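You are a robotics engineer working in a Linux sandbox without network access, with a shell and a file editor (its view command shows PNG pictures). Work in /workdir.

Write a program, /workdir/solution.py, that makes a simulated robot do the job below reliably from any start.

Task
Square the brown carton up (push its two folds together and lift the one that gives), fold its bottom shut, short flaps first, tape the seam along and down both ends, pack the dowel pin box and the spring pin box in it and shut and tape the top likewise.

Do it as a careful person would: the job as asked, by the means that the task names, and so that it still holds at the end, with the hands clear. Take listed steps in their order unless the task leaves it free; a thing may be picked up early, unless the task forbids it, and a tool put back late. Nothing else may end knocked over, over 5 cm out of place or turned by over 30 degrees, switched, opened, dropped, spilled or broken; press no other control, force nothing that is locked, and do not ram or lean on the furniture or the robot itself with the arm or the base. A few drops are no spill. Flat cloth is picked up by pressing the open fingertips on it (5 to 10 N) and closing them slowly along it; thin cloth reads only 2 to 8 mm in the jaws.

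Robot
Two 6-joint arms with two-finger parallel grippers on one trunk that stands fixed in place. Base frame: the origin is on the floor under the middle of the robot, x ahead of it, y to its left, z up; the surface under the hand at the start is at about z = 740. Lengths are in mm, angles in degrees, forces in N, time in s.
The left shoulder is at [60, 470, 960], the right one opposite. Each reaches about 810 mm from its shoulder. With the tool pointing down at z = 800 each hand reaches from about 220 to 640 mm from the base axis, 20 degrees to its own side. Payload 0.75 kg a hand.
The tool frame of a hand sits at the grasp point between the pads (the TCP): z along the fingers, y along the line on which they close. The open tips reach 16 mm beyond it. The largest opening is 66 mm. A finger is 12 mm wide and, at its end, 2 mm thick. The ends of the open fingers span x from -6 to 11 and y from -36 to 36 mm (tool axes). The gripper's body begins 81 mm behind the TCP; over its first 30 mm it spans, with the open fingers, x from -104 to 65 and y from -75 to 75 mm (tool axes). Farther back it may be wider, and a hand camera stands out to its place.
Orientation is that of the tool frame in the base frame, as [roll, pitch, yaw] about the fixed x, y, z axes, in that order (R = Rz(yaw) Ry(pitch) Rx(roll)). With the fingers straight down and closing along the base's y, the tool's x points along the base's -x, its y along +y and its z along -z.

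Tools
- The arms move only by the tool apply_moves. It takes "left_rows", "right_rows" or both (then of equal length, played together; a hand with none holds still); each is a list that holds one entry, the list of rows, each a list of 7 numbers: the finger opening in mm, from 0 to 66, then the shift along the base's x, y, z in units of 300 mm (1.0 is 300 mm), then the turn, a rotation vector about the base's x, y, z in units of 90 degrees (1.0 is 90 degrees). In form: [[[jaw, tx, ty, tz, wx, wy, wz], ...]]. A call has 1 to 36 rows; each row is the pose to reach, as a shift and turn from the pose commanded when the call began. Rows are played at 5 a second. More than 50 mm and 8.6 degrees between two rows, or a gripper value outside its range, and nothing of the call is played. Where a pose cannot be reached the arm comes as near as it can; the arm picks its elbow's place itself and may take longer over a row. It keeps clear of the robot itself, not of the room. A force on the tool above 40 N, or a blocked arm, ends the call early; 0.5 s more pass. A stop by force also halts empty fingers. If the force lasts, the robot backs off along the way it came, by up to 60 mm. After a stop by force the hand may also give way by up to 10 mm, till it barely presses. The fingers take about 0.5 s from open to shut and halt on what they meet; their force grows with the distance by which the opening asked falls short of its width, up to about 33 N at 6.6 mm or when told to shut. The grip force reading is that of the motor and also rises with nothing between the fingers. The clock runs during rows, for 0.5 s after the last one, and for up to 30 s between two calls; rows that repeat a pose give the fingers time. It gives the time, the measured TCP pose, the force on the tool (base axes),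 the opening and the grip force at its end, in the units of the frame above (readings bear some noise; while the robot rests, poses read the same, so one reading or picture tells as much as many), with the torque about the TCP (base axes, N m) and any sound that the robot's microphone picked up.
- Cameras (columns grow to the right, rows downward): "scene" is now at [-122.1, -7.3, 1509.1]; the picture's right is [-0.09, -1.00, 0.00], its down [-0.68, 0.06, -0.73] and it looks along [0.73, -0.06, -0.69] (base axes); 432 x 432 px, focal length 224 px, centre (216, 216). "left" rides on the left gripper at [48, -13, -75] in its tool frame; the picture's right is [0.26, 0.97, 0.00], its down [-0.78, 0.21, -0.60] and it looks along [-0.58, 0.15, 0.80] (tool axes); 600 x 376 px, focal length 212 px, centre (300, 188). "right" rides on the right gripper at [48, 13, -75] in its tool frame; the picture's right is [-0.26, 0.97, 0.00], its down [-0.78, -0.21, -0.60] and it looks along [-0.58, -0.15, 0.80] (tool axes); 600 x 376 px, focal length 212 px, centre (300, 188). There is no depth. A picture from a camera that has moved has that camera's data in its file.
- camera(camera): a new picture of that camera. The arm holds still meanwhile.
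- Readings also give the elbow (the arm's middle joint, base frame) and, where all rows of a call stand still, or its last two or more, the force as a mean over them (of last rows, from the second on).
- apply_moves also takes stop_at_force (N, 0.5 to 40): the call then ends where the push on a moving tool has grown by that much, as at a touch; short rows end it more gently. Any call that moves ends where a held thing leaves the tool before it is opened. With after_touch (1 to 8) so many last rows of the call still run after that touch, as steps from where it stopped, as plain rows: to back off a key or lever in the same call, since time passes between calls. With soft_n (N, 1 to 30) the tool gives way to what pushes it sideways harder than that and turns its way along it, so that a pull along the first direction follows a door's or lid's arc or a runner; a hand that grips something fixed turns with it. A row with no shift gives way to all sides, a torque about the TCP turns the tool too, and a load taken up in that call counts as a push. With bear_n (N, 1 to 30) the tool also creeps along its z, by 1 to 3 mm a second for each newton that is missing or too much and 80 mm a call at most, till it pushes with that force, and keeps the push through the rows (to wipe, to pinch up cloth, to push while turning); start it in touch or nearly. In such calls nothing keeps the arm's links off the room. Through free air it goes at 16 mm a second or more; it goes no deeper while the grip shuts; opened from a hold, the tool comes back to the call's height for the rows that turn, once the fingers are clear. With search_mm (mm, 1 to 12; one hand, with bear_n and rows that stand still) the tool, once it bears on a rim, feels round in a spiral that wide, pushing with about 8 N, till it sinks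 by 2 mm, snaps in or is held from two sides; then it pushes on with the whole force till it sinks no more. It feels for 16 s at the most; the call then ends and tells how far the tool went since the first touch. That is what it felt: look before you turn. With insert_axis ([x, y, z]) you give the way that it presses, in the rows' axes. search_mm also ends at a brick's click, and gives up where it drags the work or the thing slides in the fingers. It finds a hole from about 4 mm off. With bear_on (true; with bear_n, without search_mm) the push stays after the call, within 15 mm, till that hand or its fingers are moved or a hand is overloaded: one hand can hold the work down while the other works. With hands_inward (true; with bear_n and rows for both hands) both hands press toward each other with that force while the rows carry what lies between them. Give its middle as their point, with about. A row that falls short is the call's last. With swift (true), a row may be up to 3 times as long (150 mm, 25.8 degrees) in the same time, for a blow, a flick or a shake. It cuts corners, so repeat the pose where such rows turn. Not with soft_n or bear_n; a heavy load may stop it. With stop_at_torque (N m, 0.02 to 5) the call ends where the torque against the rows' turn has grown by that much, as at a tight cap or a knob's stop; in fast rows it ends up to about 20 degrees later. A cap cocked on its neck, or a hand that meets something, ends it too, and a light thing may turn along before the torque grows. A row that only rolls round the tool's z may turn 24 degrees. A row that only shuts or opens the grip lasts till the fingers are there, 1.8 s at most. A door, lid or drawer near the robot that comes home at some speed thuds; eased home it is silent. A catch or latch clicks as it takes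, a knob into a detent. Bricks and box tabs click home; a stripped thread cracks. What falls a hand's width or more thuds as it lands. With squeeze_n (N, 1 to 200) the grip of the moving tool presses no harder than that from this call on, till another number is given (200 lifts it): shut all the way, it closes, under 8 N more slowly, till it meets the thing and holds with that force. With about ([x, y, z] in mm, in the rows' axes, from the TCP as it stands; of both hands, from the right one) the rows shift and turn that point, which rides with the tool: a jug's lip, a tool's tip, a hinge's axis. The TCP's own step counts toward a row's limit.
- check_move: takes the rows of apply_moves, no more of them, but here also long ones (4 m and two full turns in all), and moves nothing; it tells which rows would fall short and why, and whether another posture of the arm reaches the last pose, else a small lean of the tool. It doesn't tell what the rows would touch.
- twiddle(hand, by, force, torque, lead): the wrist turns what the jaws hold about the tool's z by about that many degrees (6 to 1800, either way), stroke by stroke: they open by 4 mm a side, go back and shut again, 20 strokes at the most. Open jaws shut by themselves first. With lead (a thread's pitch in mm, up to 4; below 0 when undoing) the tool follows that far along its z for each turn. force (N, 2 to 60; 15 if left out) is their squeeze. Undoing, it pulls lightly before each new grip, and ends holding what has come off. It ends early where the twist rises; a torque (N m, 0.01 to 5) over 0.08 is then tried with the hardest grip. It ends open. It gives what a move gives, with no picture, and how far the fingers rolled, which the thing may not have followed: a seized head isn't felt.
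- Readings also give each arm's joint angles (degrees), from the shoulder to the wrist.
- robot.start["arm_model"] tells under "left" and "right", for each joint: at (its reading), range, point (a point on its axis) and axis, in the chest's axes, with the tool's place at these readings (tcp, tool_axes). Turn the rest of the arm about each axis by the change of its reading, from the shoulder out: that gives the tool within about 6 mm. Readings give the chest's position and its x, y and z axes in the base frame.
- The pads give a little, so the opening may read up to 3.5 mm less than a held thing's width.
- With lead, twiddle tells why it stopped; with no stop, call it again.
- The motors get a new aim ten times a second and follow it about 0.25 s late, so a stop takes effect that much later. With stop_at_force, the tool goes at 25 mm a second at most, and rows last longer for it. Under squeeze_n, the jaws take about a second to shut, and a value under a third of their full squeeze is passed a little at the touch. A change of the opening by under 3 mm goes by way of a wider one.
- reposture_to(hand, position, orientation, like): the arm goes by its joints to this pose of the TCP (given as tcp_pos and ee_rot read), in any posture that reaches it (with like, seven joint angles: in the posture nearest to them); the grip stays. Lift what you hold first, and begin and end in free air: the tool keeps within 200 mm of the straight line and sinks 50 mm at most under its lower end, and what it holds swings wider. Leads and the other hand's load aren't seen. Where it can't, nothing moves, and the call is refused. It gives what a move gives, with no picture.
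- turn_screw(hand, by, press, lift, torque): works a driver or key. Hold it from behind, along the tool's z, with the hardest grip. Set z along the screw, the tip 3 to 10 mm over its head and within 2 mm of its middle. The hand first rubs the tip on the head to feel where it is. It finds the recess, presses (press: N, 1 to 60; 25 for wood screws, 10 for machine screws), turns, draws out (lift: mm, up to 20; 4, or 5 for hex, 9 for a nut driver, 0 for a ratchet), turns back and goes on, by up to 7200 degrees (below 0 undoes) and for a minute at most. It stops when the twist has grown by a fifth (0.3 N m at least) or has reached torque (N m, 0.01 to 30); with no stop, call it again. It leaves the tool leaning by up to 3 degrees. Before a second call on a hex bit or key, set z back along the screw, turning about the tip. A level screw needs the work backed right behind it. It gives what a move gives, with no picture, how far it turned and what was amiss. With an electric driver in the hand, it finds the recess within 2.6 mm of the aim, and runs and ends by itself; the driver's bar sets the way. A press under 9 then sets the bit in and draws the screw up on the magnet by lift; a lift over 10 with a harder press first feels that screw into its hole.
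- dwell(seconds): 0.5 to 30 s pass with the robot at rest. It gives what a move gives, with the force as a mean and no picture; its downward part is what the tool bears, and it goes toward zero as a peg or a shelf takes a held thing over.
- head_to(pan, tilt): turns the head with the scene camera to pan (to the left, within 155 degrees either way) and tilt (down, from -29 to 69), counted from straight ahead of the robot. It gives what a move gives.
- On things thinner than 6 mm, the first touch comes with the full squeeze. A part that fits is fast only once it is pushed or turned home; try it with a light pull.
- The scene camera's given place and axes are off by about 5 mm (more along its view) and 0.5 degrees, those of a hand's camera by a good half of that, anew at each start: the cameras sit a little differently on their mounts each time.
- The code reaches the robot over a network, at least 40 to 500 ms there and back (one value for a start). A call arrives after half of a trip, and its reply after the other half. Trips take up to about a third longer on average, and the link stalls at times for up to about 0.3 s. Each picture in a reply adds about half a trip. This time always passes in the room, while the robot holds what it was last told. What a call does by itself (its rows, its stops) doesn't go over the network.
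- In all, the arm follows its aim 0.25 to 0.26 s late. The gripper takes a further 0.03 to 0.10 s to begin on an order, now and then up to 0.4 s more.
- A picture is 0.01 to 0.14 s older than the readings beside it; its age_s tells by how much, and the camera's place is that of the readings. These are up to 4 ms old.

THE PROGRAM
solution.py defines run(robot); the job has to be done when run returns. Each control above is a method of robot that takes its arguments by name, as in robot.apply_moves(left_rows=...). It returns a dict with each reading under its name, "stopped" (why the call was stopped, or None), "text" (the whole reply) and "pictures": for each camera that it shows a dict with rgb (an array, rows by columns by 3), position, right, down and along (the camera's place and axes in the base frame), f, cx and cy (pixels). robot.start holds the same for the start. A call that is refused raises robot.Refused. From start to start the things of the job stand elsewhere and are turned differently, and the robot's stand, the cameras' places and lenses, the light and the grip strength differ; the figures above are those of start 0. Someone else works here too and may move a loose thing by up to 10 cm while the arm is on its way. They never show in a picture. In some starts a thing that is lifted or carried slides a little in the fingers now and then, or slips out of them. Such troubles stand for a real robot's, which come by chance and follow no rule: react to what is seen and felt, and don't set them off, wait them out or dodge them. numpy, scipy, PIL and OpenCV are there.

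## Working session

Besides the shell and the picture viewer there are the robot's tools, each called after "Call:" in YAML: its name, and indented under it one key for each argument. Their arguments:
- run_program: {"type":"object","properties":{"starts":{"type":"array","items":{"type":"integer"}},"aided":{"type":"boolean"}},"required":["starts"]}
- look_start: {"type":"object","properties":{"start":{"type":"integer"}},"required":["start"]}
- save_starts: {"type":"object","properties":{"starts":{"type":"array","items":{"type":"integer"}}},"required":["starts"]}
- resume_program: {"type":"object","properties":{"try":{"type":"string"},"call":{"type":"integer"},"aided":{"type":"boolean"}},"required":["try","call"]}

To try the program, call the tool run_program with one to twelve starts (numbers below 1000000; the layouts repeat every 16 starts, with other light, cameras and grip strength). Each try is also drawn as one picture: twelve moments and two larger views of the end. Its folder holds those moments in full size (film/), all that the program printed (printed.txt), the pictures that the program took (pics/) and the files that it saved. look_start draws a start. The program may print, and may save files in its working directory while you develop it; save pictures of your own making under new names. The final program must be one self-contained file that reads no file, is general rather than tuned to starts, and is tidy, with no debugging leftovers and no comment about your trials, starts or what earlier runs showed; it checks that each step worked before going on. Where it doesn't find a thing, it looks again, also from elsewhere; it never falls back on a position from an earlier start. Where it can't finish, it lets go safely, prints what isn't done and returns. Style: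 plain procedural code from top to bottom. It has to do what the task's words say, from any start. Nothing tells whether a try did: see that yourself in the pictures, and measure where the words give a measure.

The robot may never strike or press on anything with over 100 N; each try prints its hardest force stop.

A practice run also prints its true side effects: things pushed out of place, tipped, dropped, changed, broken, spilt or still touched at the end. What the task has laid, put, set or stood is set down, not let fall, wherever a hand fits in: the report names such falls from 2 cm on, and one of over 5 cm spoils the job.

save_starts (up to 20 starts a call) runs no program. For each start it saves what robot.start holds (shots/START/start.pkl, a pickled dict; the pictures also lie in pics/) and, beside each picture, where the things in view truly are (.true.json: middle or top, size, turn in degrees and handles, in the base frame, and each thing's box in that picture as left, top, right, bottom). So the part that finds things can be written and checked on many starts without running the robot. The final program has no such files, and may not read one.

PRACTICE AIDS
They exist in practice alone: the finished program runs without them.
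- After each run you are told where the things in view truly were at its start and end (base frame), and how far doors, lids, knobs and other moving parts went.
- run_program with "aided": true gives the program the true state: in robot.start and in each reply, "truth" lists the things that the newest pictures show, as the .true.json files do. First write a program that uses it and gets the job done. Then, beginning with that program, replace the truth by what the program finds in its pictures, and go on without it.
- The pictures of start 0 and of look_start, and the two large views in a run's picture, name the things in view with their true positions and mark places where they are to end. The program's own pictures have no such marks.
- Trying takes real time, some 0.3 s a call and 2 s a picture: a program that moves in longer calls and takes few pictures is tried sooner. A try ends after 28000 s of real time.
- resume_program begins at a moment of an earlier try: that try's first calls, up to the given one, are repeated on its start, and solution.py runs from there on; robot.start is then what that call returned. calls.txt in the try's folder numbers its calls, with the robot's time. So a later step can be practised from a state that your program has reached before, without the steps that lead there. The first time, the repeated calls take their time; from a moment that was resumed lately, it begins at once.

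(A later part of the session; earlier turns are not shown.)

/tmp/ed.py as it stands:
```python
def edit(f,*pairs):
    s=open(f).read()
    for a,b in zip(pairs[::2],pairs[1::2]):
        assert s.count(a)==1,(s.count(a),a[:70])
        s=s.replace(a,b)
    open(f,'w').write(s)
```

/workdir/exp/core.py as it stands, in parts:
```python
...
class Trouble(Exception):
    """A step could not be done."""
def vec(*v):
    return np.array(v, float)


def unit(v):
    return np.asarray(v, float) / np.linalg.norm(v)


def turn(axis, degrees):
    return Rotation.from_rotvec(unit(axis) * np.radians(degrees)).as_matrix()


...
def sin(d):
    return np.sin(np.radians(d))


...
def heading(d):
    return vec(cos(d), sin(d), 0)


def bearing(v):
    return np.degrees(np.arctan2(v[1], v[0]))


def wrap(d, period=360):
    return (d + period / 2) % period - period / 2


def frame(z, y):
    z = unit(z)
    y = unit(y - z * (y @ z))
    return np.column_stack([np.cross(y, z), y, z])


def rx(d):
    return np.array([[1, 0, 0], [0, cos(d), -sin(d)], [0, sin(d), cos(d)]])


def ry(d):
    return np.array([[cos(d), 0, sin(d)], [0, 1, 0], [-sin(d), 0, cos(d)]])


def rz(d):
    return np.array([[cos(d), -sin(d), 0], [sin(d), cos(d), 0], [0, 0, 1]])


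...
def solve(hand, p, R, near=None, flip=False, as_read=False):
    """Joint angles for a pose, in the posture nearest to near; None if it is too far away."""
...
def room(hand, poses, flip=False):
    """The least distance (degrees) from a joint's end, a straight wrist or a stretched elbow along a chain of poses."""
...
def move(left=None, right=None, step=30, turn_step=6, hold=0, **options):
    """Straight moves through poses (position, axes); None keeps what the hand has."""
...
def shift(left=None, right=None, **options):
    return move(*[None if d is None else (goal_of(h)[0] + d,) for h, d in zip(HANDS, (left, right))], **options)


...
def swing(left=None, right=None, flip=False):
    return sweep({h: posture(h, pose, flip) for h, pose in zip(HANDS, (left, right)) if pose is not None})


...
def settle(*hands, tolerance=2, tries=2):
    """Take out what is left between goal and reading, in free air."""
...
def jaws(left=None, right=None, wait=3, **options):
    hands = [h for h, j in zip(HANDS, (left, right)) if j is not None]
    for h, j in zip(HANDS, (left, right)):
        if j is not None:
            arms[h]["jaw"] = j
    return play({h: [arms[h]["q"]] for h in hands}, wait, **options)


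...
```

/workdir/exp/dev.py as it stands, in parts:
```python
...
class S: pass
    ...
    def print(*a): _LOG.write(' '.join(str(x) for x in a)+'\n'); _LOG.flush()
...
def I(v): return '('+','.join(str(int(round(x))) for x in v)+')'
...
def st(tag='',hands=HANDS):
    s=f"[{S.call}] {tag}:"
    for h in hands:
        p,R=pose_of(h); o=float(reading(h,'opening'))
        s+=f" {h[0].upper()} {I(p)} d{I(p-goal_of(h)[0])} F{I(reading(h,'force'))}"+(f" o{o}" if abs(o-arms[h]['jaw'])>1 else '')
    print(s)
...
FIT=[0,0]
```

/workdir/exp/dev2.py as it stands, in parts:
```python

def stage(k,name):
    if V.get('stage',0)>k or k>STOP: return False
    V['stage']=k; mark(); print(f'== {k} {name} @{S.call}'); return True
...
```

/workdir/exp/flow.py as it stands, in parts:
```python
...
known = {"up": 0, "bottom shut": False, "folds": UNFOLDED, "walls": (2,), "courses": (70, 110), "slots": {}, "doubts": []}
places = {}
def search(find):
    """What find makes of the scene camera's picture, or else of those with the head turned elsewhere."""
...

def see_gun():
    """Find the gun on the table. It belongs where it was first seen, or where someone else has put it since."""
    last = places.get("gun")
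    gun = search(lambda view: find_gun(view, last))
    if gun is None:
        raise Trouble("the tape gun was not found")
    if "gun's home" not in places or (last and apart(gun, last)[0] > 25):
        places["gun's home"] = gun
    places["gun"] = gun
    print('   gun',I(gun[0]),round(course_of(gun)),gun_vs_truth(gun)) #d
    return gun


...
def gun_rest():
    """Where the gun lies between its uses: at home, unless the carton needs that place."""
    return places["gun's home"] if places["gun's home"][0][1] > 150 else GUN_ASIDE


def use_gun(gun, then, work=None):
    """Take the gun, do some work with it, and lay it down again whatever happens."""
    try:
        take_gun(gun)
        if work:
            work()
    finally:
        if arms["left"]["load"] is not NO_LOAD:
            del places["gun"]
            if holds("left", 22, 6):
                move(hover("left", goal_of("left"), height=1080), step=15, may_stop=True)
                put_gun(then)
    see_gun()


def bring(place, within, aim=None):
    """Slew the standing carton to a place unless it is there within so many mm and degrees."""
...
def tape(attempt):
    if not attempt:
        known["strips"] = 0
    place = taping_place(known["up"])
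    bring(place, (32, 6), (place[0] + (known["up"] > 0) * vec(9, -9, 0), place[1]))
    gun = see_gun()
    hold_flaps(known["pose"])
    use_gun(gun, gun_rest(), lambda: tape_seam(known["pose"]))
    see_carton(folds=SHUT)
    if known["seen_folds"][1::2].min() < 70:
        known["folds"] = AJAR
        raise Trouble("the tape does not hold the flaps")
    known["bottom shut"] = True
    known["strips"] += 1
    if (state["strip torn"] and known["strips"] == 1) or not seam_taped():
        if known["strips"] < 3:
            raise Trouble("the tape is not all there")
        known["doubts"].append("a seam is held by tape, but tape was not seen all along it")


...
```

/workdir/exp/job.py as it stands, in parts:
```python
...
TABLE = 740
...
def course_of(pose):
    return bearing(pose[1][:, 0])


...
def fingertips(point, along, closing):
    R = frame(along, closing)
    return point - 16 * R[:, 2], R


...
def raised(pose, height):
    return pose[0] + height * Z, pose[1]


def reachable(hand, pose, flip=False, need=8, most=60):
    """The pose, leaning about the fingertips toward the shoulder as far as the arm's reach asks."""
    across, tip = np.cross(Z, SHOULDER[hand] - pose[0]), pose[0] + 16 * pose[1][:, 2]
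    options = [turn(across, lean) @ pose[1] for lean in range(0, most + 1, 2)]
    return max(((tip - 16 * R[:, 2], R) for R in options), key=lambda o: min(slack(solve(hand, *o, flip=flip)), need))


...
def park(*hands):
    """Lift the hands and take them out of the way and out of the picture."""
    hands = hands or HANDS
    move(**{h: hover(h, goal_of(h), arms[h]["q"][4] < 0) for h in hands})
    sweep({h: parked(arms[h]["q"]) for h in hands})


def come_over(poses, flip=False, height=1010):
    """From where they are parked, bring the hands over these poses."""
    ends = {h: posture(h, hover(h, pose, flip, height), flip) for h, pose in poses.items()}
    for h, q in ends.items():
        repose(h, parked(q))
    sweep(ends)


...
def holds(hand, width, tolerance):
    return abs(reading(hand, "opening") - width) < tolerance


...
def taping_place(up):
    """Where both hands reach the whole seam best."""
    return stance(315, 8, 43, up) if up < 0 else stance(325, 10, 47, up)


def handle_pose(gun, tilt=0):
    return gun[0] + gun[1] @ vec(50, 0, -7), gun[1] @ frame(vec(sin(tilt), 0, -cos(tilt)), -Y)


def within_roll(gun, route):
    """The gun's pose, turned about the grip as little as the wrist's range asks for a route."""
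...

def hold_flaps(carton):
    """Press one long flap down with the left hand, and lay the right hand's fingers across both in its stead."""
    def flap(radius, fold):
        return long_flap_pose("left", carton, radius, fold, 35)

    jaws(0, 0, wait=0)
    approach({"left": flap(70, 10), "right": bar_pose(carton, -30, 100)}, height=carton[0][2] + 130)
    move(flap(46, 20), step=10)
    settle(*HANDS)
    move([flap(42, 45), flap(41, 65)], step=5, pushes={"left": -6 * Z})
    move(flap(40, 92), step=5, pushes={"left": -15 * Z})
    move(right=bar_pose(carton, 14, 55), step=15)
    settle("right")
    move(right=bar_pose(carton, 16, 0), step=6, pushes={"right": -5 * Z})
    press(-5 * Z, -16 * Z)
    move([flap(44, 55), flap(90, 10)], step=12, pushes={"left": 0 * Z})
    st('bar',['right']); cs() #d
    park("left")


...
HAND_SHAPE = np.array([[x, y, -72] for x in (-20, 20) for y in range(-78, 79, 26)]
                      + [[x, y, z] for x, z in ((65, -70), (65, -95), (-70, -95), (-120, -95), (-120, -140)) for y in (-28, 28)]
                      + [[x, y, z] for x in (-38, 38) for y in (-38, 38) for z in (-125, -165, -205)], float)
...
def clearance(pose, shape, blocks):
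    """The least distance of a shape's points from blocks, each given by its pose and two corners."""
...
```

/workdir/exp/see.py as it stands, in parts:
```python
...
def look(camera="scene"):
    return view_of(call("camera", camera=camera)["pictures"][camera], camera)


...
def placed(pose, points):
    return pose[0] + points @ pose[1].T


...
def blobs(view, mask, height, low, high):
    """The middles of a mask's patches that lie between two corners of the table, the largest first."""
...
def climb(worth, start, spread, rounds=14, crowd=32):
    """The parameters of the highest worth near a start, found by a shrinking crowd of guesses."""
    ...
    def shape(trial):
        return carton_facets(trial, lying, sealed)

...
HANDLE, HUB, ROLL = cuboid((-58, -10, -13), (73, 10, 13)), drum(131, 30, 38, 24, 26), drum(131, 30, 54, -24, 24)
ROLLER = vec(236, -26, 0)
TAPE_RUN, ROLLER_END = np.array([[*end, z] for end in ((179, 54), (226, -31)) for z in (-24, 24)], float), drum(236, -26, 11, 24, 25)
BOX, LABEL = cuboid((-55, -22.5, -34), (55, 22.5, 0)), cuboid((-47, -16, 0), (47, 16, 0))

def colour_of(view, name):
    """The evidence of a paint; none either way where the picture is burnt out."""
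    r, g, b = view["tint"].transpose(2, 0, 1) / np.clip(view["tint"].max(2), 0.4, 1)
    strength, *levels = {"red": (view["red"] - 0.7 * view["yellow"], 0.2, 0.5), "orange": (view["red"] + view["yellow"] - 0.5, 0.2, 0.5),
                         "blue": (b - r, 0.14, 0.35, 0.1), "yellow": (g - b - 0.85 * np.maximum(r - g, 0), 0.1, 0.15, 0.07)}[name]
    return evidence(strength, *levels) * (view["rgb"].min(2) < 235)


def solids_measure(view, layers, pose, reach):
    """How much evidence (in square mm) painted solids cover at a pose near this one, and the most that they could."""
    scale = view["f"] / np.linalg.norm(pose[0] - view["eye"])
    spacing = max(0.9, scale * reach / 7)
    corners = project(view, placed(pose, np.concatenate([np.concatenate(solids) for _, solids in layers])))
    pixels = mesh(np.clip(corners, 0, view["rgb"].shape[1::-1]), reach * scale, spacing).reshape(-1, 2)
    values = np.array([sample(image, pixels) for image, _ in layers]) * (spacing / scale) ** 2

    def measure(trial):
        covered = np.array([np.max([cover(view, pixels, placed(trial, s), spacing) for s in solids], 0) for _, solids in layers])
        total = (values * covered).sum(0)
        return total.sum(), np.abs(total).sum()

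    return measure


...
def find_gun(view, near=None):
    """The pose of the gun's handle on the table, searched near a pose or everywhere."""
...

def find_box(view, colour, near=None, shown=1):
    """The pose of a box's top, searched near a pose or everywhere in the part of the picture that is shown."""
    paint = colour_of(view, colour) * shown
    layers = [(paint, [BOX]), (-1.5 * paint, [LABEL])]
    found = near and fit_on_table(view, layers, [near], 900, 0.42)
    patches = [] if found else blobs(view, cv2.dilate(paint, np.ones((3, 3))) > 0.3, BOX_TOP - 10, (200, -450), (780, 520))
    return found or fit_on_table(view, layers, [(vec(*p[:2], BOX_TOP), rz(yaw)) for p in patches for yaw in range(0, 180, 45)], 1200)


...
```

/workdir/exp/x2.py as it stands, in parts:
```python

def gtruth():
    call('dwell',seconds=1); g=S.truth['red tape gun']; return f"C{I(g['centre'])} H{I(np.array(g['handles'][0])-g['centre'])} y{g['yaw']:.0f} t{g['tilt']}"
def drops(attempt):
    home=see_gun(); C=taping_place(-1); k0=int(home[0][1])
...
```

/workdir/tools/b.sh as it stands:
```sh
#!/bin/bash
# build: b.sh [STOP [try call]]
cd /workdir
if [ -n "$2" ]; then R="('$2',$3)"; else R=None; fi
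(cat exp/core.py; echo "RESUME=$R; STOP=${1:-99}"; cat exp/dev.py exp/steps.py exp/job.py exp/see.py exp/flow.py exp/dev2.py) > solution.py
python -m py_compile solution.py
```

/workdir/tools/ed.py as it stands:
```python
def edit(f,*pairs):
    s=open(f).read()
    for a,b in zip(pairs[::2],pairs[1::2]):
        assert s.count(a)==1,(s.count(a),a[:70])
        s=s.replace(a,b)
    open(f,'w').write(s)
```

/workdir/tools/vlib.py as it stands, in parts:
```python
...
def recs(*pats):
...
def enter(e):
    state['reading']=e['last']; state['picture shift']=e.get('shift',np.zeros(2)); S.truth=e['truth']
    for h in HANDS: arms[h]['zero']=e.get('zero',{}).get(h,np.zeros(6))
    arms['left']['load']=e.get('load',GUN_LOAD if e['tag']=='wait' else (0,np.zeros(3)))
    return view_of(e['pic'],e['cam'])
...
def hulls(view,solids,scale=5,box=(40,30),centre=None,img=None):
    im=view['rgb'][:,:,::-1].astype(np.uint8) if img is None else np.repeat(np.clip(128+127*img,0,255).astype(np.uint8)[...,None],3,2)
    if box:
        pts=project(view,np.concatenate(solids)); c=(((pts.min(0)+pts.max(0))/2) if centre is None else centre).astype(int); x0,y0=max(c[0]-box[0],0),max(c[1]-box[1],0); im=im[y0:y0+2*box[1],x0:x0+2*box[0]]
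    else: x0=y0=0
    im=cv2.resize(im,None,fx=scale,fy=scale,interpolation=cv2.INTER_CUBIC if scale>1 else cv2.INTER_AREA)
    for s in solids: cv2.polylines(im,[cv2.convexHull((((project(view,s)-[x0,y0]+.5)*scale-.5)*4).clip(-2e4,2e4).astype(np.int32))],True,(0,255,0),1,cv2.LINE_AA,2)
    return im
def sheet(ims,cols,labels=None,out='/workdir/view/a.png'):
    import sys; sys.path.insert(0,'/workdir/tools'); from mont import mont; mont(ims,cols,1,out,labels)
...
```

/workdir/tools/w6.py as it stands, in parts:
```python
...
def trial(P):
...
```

View /workdir/view/a.png

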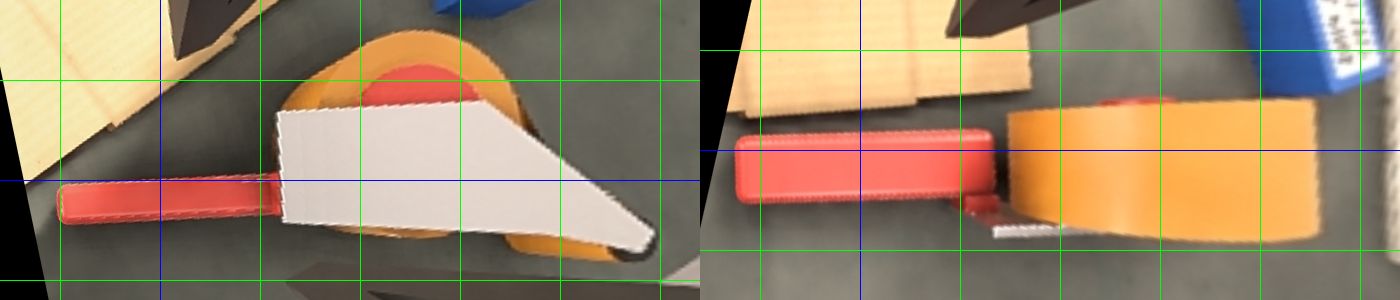

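```bash
cd /workdir && cat > /tmp/e3.py <<'EOF'
exec(open('/workdir/tools/ed.py').read())
edit('exp/see.py',
'''ROLLER = vec(236, -26, 0)
''','''ROLLER = vec(236, -26, 0)
SIDE_PLATE = np.array([[x, y, -28] for x, y in ((62, -14), (60, 42), (163, 42), (248, -24), (240, -35))], float)
''',
'''def solids_measure(view, layers, pose, reach):
    """How much evidence (in square mm) painted solids cover at a pose near this one, and the most that they could."""
''','''def solids_measure(view, layers, pose, reach, hide=None):
    """How much evidence (in square mm) painted solids cover at a pose near this one, and the most that they could."""
''',
'''        total = (values * covered).sum(0)
''','''        total = (values * (hide(covered, (view["eye"] - trial[0]) @ trial[1]) if hide else covered)).sum(0)
''',
'''def find_box(view, colour''','''def find_fallen_gun(views, near=None):
    """The pose of a gun that rests on the table any way up, as one or more pictures show it."""
    def pose(guess):
        R = rz(guess[2]) @ ry(guess[3]) @ rx(guess[4])
        return vec(*guess[:2], TABLE - (np.r_[HANDLE, ROLL, SIDE_PLATE, ROLLER_END] @ R[2]).min()), R

    def hide(covered, eye):
        handle, roll, hub, plate = covered * [[1], [1], [eye[2] > 25], [eye[2] < -28]]
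        return np.array([handle * (1 - roll), roll * (1 - np.maximum(hub, plate)), hub, plate])

    def improved(guess, reach, spread, rounds):
        measures = [solids_measure(view, layers, pose(guess), reach, hide) for view, layers in zip(views, paints)]
        guess = climb(lambda g: sum(m(pose(g))[0] for m in measures) - 40 * abs(wrap(g[4], 90)), guess, spread, rounds, 20)
        return (*np.sum([m(pose(guess)) for m in measures], 0), guess)

    paints = []
    for view in views:
        red, orange = colour_of(view, "red"), colour_of(view, "orange")
        paints.append([(2 * red, [HANDLE]), (orange, [ROLL]), (red, [HUB]), (-0.3 * orange, [SIDE_PLATE])])
    if near:
        axes = [(near[0], course_of(near))]
    else:
        handles, rolls = (blobs(views[0], mask, TABLE + 45, (150, -450), (750, 620)) for mask in (red > 0.3, (orange > 0.3) & (red < 0)))
        axes = [(handle, bearing(roll - handle)) for handle, roll in product(handles, rolls) if 80 < np.linalg.norm(roll - handle) < 200]
    fits = [improved(vec(*p[:2], course, 0, rolled), 60, (15, 15, 12, 8, 2), 8) for p, course in axes for rolled in (0, 90, 180, 270)]
    fits = [improved(fit[2], 20, (5, 5, 3, 4, 4), 10) for fit in sorted(fits, key=lambda fit: -fit[0])[:2]]
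    agreed, most, guess = max(fits, key=lambda fit: fit[0], default=(0, 1, None))
    FIT[:] = agreed, most #d
    return pose(guess) if agreed > max(5000, 0.5 * most) else None


def find_box(view, colour''')
edit('exp/job.py',
'''def hold_flaps(carton):''','''def relay_gun(gun, rest, blocks):
    """Lift a fallen gun by the end of its handle so that it hangs, and lay it down on its side plate."""
    def route(side, tilt, last_tilt):
        closing = side * unit(np.cross(Z, gun[1][:, 0]))
        across = closing @ gun[1]
        on_edge = abs(across[2]) > abs(across[1])
        grip = np.maximum(placed(gun, -34 * X), (0, -999, TABLE + 18)), frame(turn(closing, side * tilt) @ -Z, closing)
        R = rest[1] @ frame(ry(last_tilt) @ -Z, np.sign(-across[2] if on_edge else across[1]) * Y)
        laying = [(placed(rest, vec(np.interp(lean, [55, 85], [nose, 250]), 0, -29) + ry(-lean) @ vec(30 * sin(lean), 0, 282)), R)
                  for lean in range(0, 91, 10)]
        if on_edge:
            laying[-1] = raised(laying[-1], 15)[0], turn(rest[1][:, 0], -48) @ R
        return [raised(grip, 70), grip, (vec(*gun[0][:2], TABLE + 330), grip[1])], [raised(laying[0], 45), *laying]

    def worth(lifting, laying):
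        return min(room("left", lifting), room("left", laying), 8) + min(clearance(lifting[1], HAND_SHAPE, blocks), 15)

    nose = 470 - rest[0][0]
    lifting, laying = max((route(*how) for how in product((1, -1), (0, 20, -20, 35, -35), (-15, -25, 0))), key=lambda r: worth(*r))
    print('   relay',round(worth(lifting,laying)),I(solve('left',*lifting[1])),I(solve('left',*laying[1]))) #d
    jaws(60, wait=0)
    come_over({"left": lifting[0]})
    move(lifting[0])
    settle("left")
    move(lifting[1], step=8)
    jaws(0, wait=5)
    if not holds("left", 28, 11):
        raise Trouble("the fingers did not get the fallen tape gun")
    try:
        move(lifting[2], step=10, hold=4)
        st('hang'+gtruth(),['left']) #d
        swing(laying[0])
    finally:
        if holds("left", 28, 11):
            move(laying, step=10, turn_step=4, may_stop=True)
    st('laid'+gtruth(),['left']) #d
    jaws(54, wait=4, loose=True)
    shift(-70 * laying[-1][1][:, 2], step=10)
    park("left")


def hold_flaps(carton):''')
edit('exp/flow.py',
'''def see_gun():
    """Find the gun on the table. It belongs where it was first seen, or where someone else has put it since."""
    last = places.get("gun")
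    gun = search(lambda view: find_gun(view, last))
    if gun is None:
        raise Trouble("the tape gun was not found")
''','''def obstacles():
    corners = (known["corners"] - known["pose"][0]) @ known["pose"][1]
    return [(known["pose"], corners.min(0), corners.max(0)), ((0 * Z, np.eye(3)), (-400, -700, 0), (178, 700, 838)),
            ((0 * Z, np.eye(3)), (0, -900, 0), (900, 900, TABLE))]


def within_grasp(gun):
    grip = handle_pose(within_roll(gun, lambda g: [handle_pose(g, 20)]), 20)
    return abs(course_of(gun)) < 40 and room("left", [grip, raised(grip, 130)]) > 0 and clearance(grip, HAND_SHAPE, obstacles()) > 5


def right_fallen_gun():
    """Find the gun however it lies, look at it from above too, and lay it down where it belongs."""
    gun = search(lambda view: find_fallen_gun([view]))
    if gun is None:
        raise Trouble("the tape gun was not found")
    scene, along = look(), heading(course_of(gun))
    above = [reachable("left", fingertips(placed(gun, 90 * X) * [1, 1, 0] + 1000 * Z, -Z, side * along)) for side in (1, -1)]
    jaws(66, wait=0)
    come_over({"left": max(above, key=lambda pose: room("left", [pose]))})
    print('   fallen',I(gun[0]),I(100*gun[1][2]),I(FIT),gtruth()) #d
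    gun = find_fallen_gun([scene, look("left")], gun) or gun
    print('   fallen',I(gun[0]),I(100*gun[1][2]),I(FIT),round(course_of(gun))) #d
    park("left")
    relay_gun(gun, gun_rest(), obstacles())


def see_gun():
    """Find the gun on the table. It belongs where it was first seen, or where someone else has put it since."""
    last = places.get("gun")
    gun = search(lambda view: find_gun(view, last))
    if "gun's home" in places and not last and not (gun and within_grasp(gun)):
        right_fallen_gun()
        gun = search(find_gun)
    if gun is None:
        raise Trouble("the tape gun was not found")
''',
'''    place = taping_place(known["up"])
    bring(place, (32, 6), (place[0] + (known["up"] > 0) * vec(9, -9, 0), place[1]))
''','''    if "gun" not in places:
        see_gun()
    place = taping_place(known["up"])
    bring(place, (32, 6), (place[0] + (known["up"] > 0) * vec(6, -6, 0), place[1]))
''',
'''            del places["gun"]
''','''            places.pop("gun", None)
''')
edit('exp/dev2.py','def stage(k,name):','''def gtruth():
    g=S.truth.get('red tape gun'); return g and f" C{I(g['centre'])} H{I(g['handles'][0])} y{g['yaw']:.0f} t{g['tilt']}" or ''
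def stage(k,name):''')
EOF
python /tmp/e3.py && tools/b.sh && cat tools/ctx.py && cat > /tmp/a.py <<'EOF'
exec(open('/workdir/tools/vlib.py').read())
ims=[]
L=[recs(a)[-2:] for a in('095_start2','095_start7','095_start13')]+[[e] for e in recs('093_start225') if e['truth']['red tape gun']['tilt']==90][:1]+[recs('095_start9')[:1]]
for es in L:
    vs=[enter(e) for e in es]; t=time.time(); g=find_fallen_gun(vs[:1]); T=es[0]['truth']['red tape gun']; s=f"{T['handles'][0]} t{T['tilt']} -> {I(g[0]) if g else g} {I(100*g[1][2]) if g else ''} {I(FIT)}"
    if len(vs)>1: g=find_fallen_gun(vs,g); s+=f' | {I(g[0])} {I(100*g[1][2])} {I(FIT)}'
    FIT[:]=0,1; a=find_gun(vs[0]); print(s,'A',a is not None,I(FIT),f'{time.time()-t:.1f}s')
    ims+=[cv2.resize(hulls(v,[placed(g,s) for s in(HANDLE,ROLL,SIDE_PLATE)],*((4,(40,36)) if v['f']>0 and v['rgb'].shape[1]<500 else (1,None))),(320,280)) for v in vs]
sheet(ims,4)
EOF
python /tmp/a.py
```

```text
import sys
__name__='offline'
exec(open('/workdir/exp/core.py').read()); RESUME=None; STOP=99
for _f in 'dev steps job see flow dev2'.split(): exec(compile(open(f'/workdir/exp/{_f}.py').read(),_f,'exec'))
def load(run,call=None):
    h=pickle.load(open(f'/workdir/runs/{run}/state.pkl','rb')); k=call or max(h)
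    for x in HANDS: arms[x].update(h[k][0][x])
    V.update(h[k][1]); return kTraceback (most recent call last):
  File "/tmp/a.py", line 6, in <module>
    if len(vs)>1: g=find_fallen_gun(vs,g); s+=f' | {I(g[0])} {I(100*g[1][2])} {I(FIT)}'
                                                      ~^^^
TypeError: 'NoneType' object is not subscriptable
```

```bash
cd /workdir && sed -i 's/return pose(guess) if agreed > max(5000, 0.5 \* most) else None/return pose(guess) if agreed > max(5000, 0.0 * most) else None/' exp/see.py && python /tmp/a.py
```

```text
[317.0, 216.0, 761.0] t176 -> (319,209,759) (11,-4,-99) (6455,9436) | (315,223,758) (7,4,-100) (8228,20552) A False (-430,4880) 4.9s
[325.0, 230.0, 758.0] t90 -> (314,228,772) (39,-92,-1) (12777,13486) | (320,235,759) (8,100,1) (24389,27775) A False (2640,6405) 5.2s
[367.0, 228.0, 758.0] t90 -> (317,208,823) (-19,98,-10) (12035,14030) | (362,236,756) (9,99,-8) (19796,29517) A False (4162,7348) 5.6s
[237.0, 103.0, 816.0] t90 -> (253,110,799) (20,-88,-42) (8346,11506) A False (0,1) 1.2s
[372.0, 318.0, 769.0] t0 -> (376,322,781) (1,-22,98) (12519,13855) A True (7605,7752) 1.3s
```

View /workdir/view/a.png

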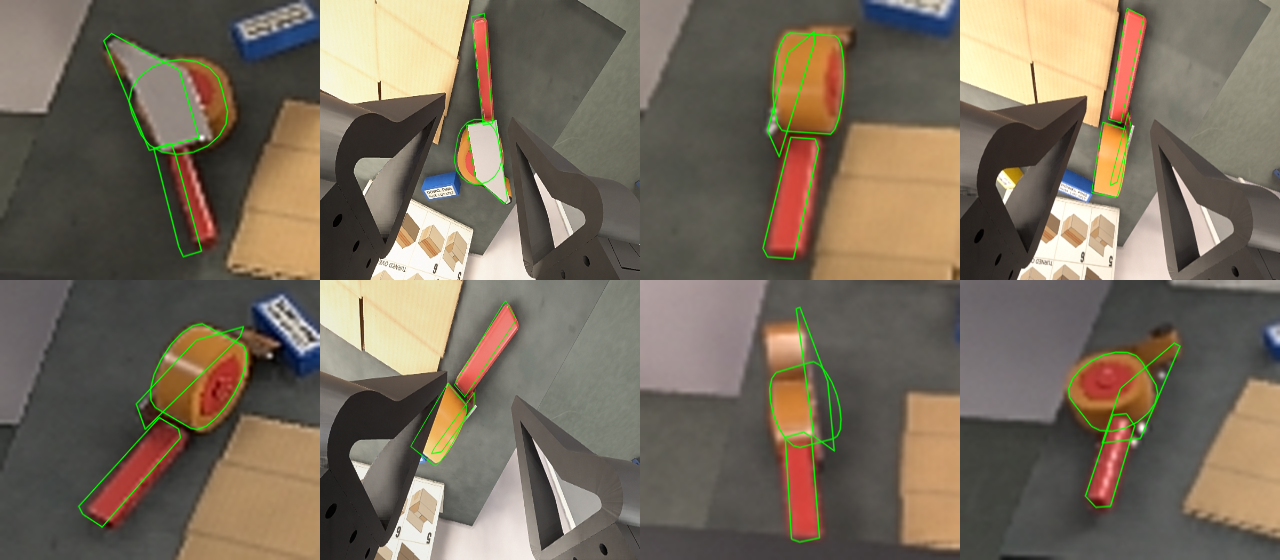

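```bash
cd /workdir && ls && wc -l core.py job.py see.py flow.py dev.py dev2.py steps.py 2>/dev/null; cat tools/b.sh
```

```text
__pycache__
exp
pics
runs
shots
solution.py
start0
tools
view
0 total
#!/bin/bash
# build: b.sh [STOP [try call]]
cd /workdir
if [ -n "$2" ]; then R="('$2',$3)"; else R=None; fi
(cat exp/core.py; echo "RESUME=$R; STOP=${1:-99}"; cat exp/dev.py exp/steps.py exp/job.py exp/see.py exp/flow.py exp/dev2.py) > solution.py
python -m py_compile solution.py
```

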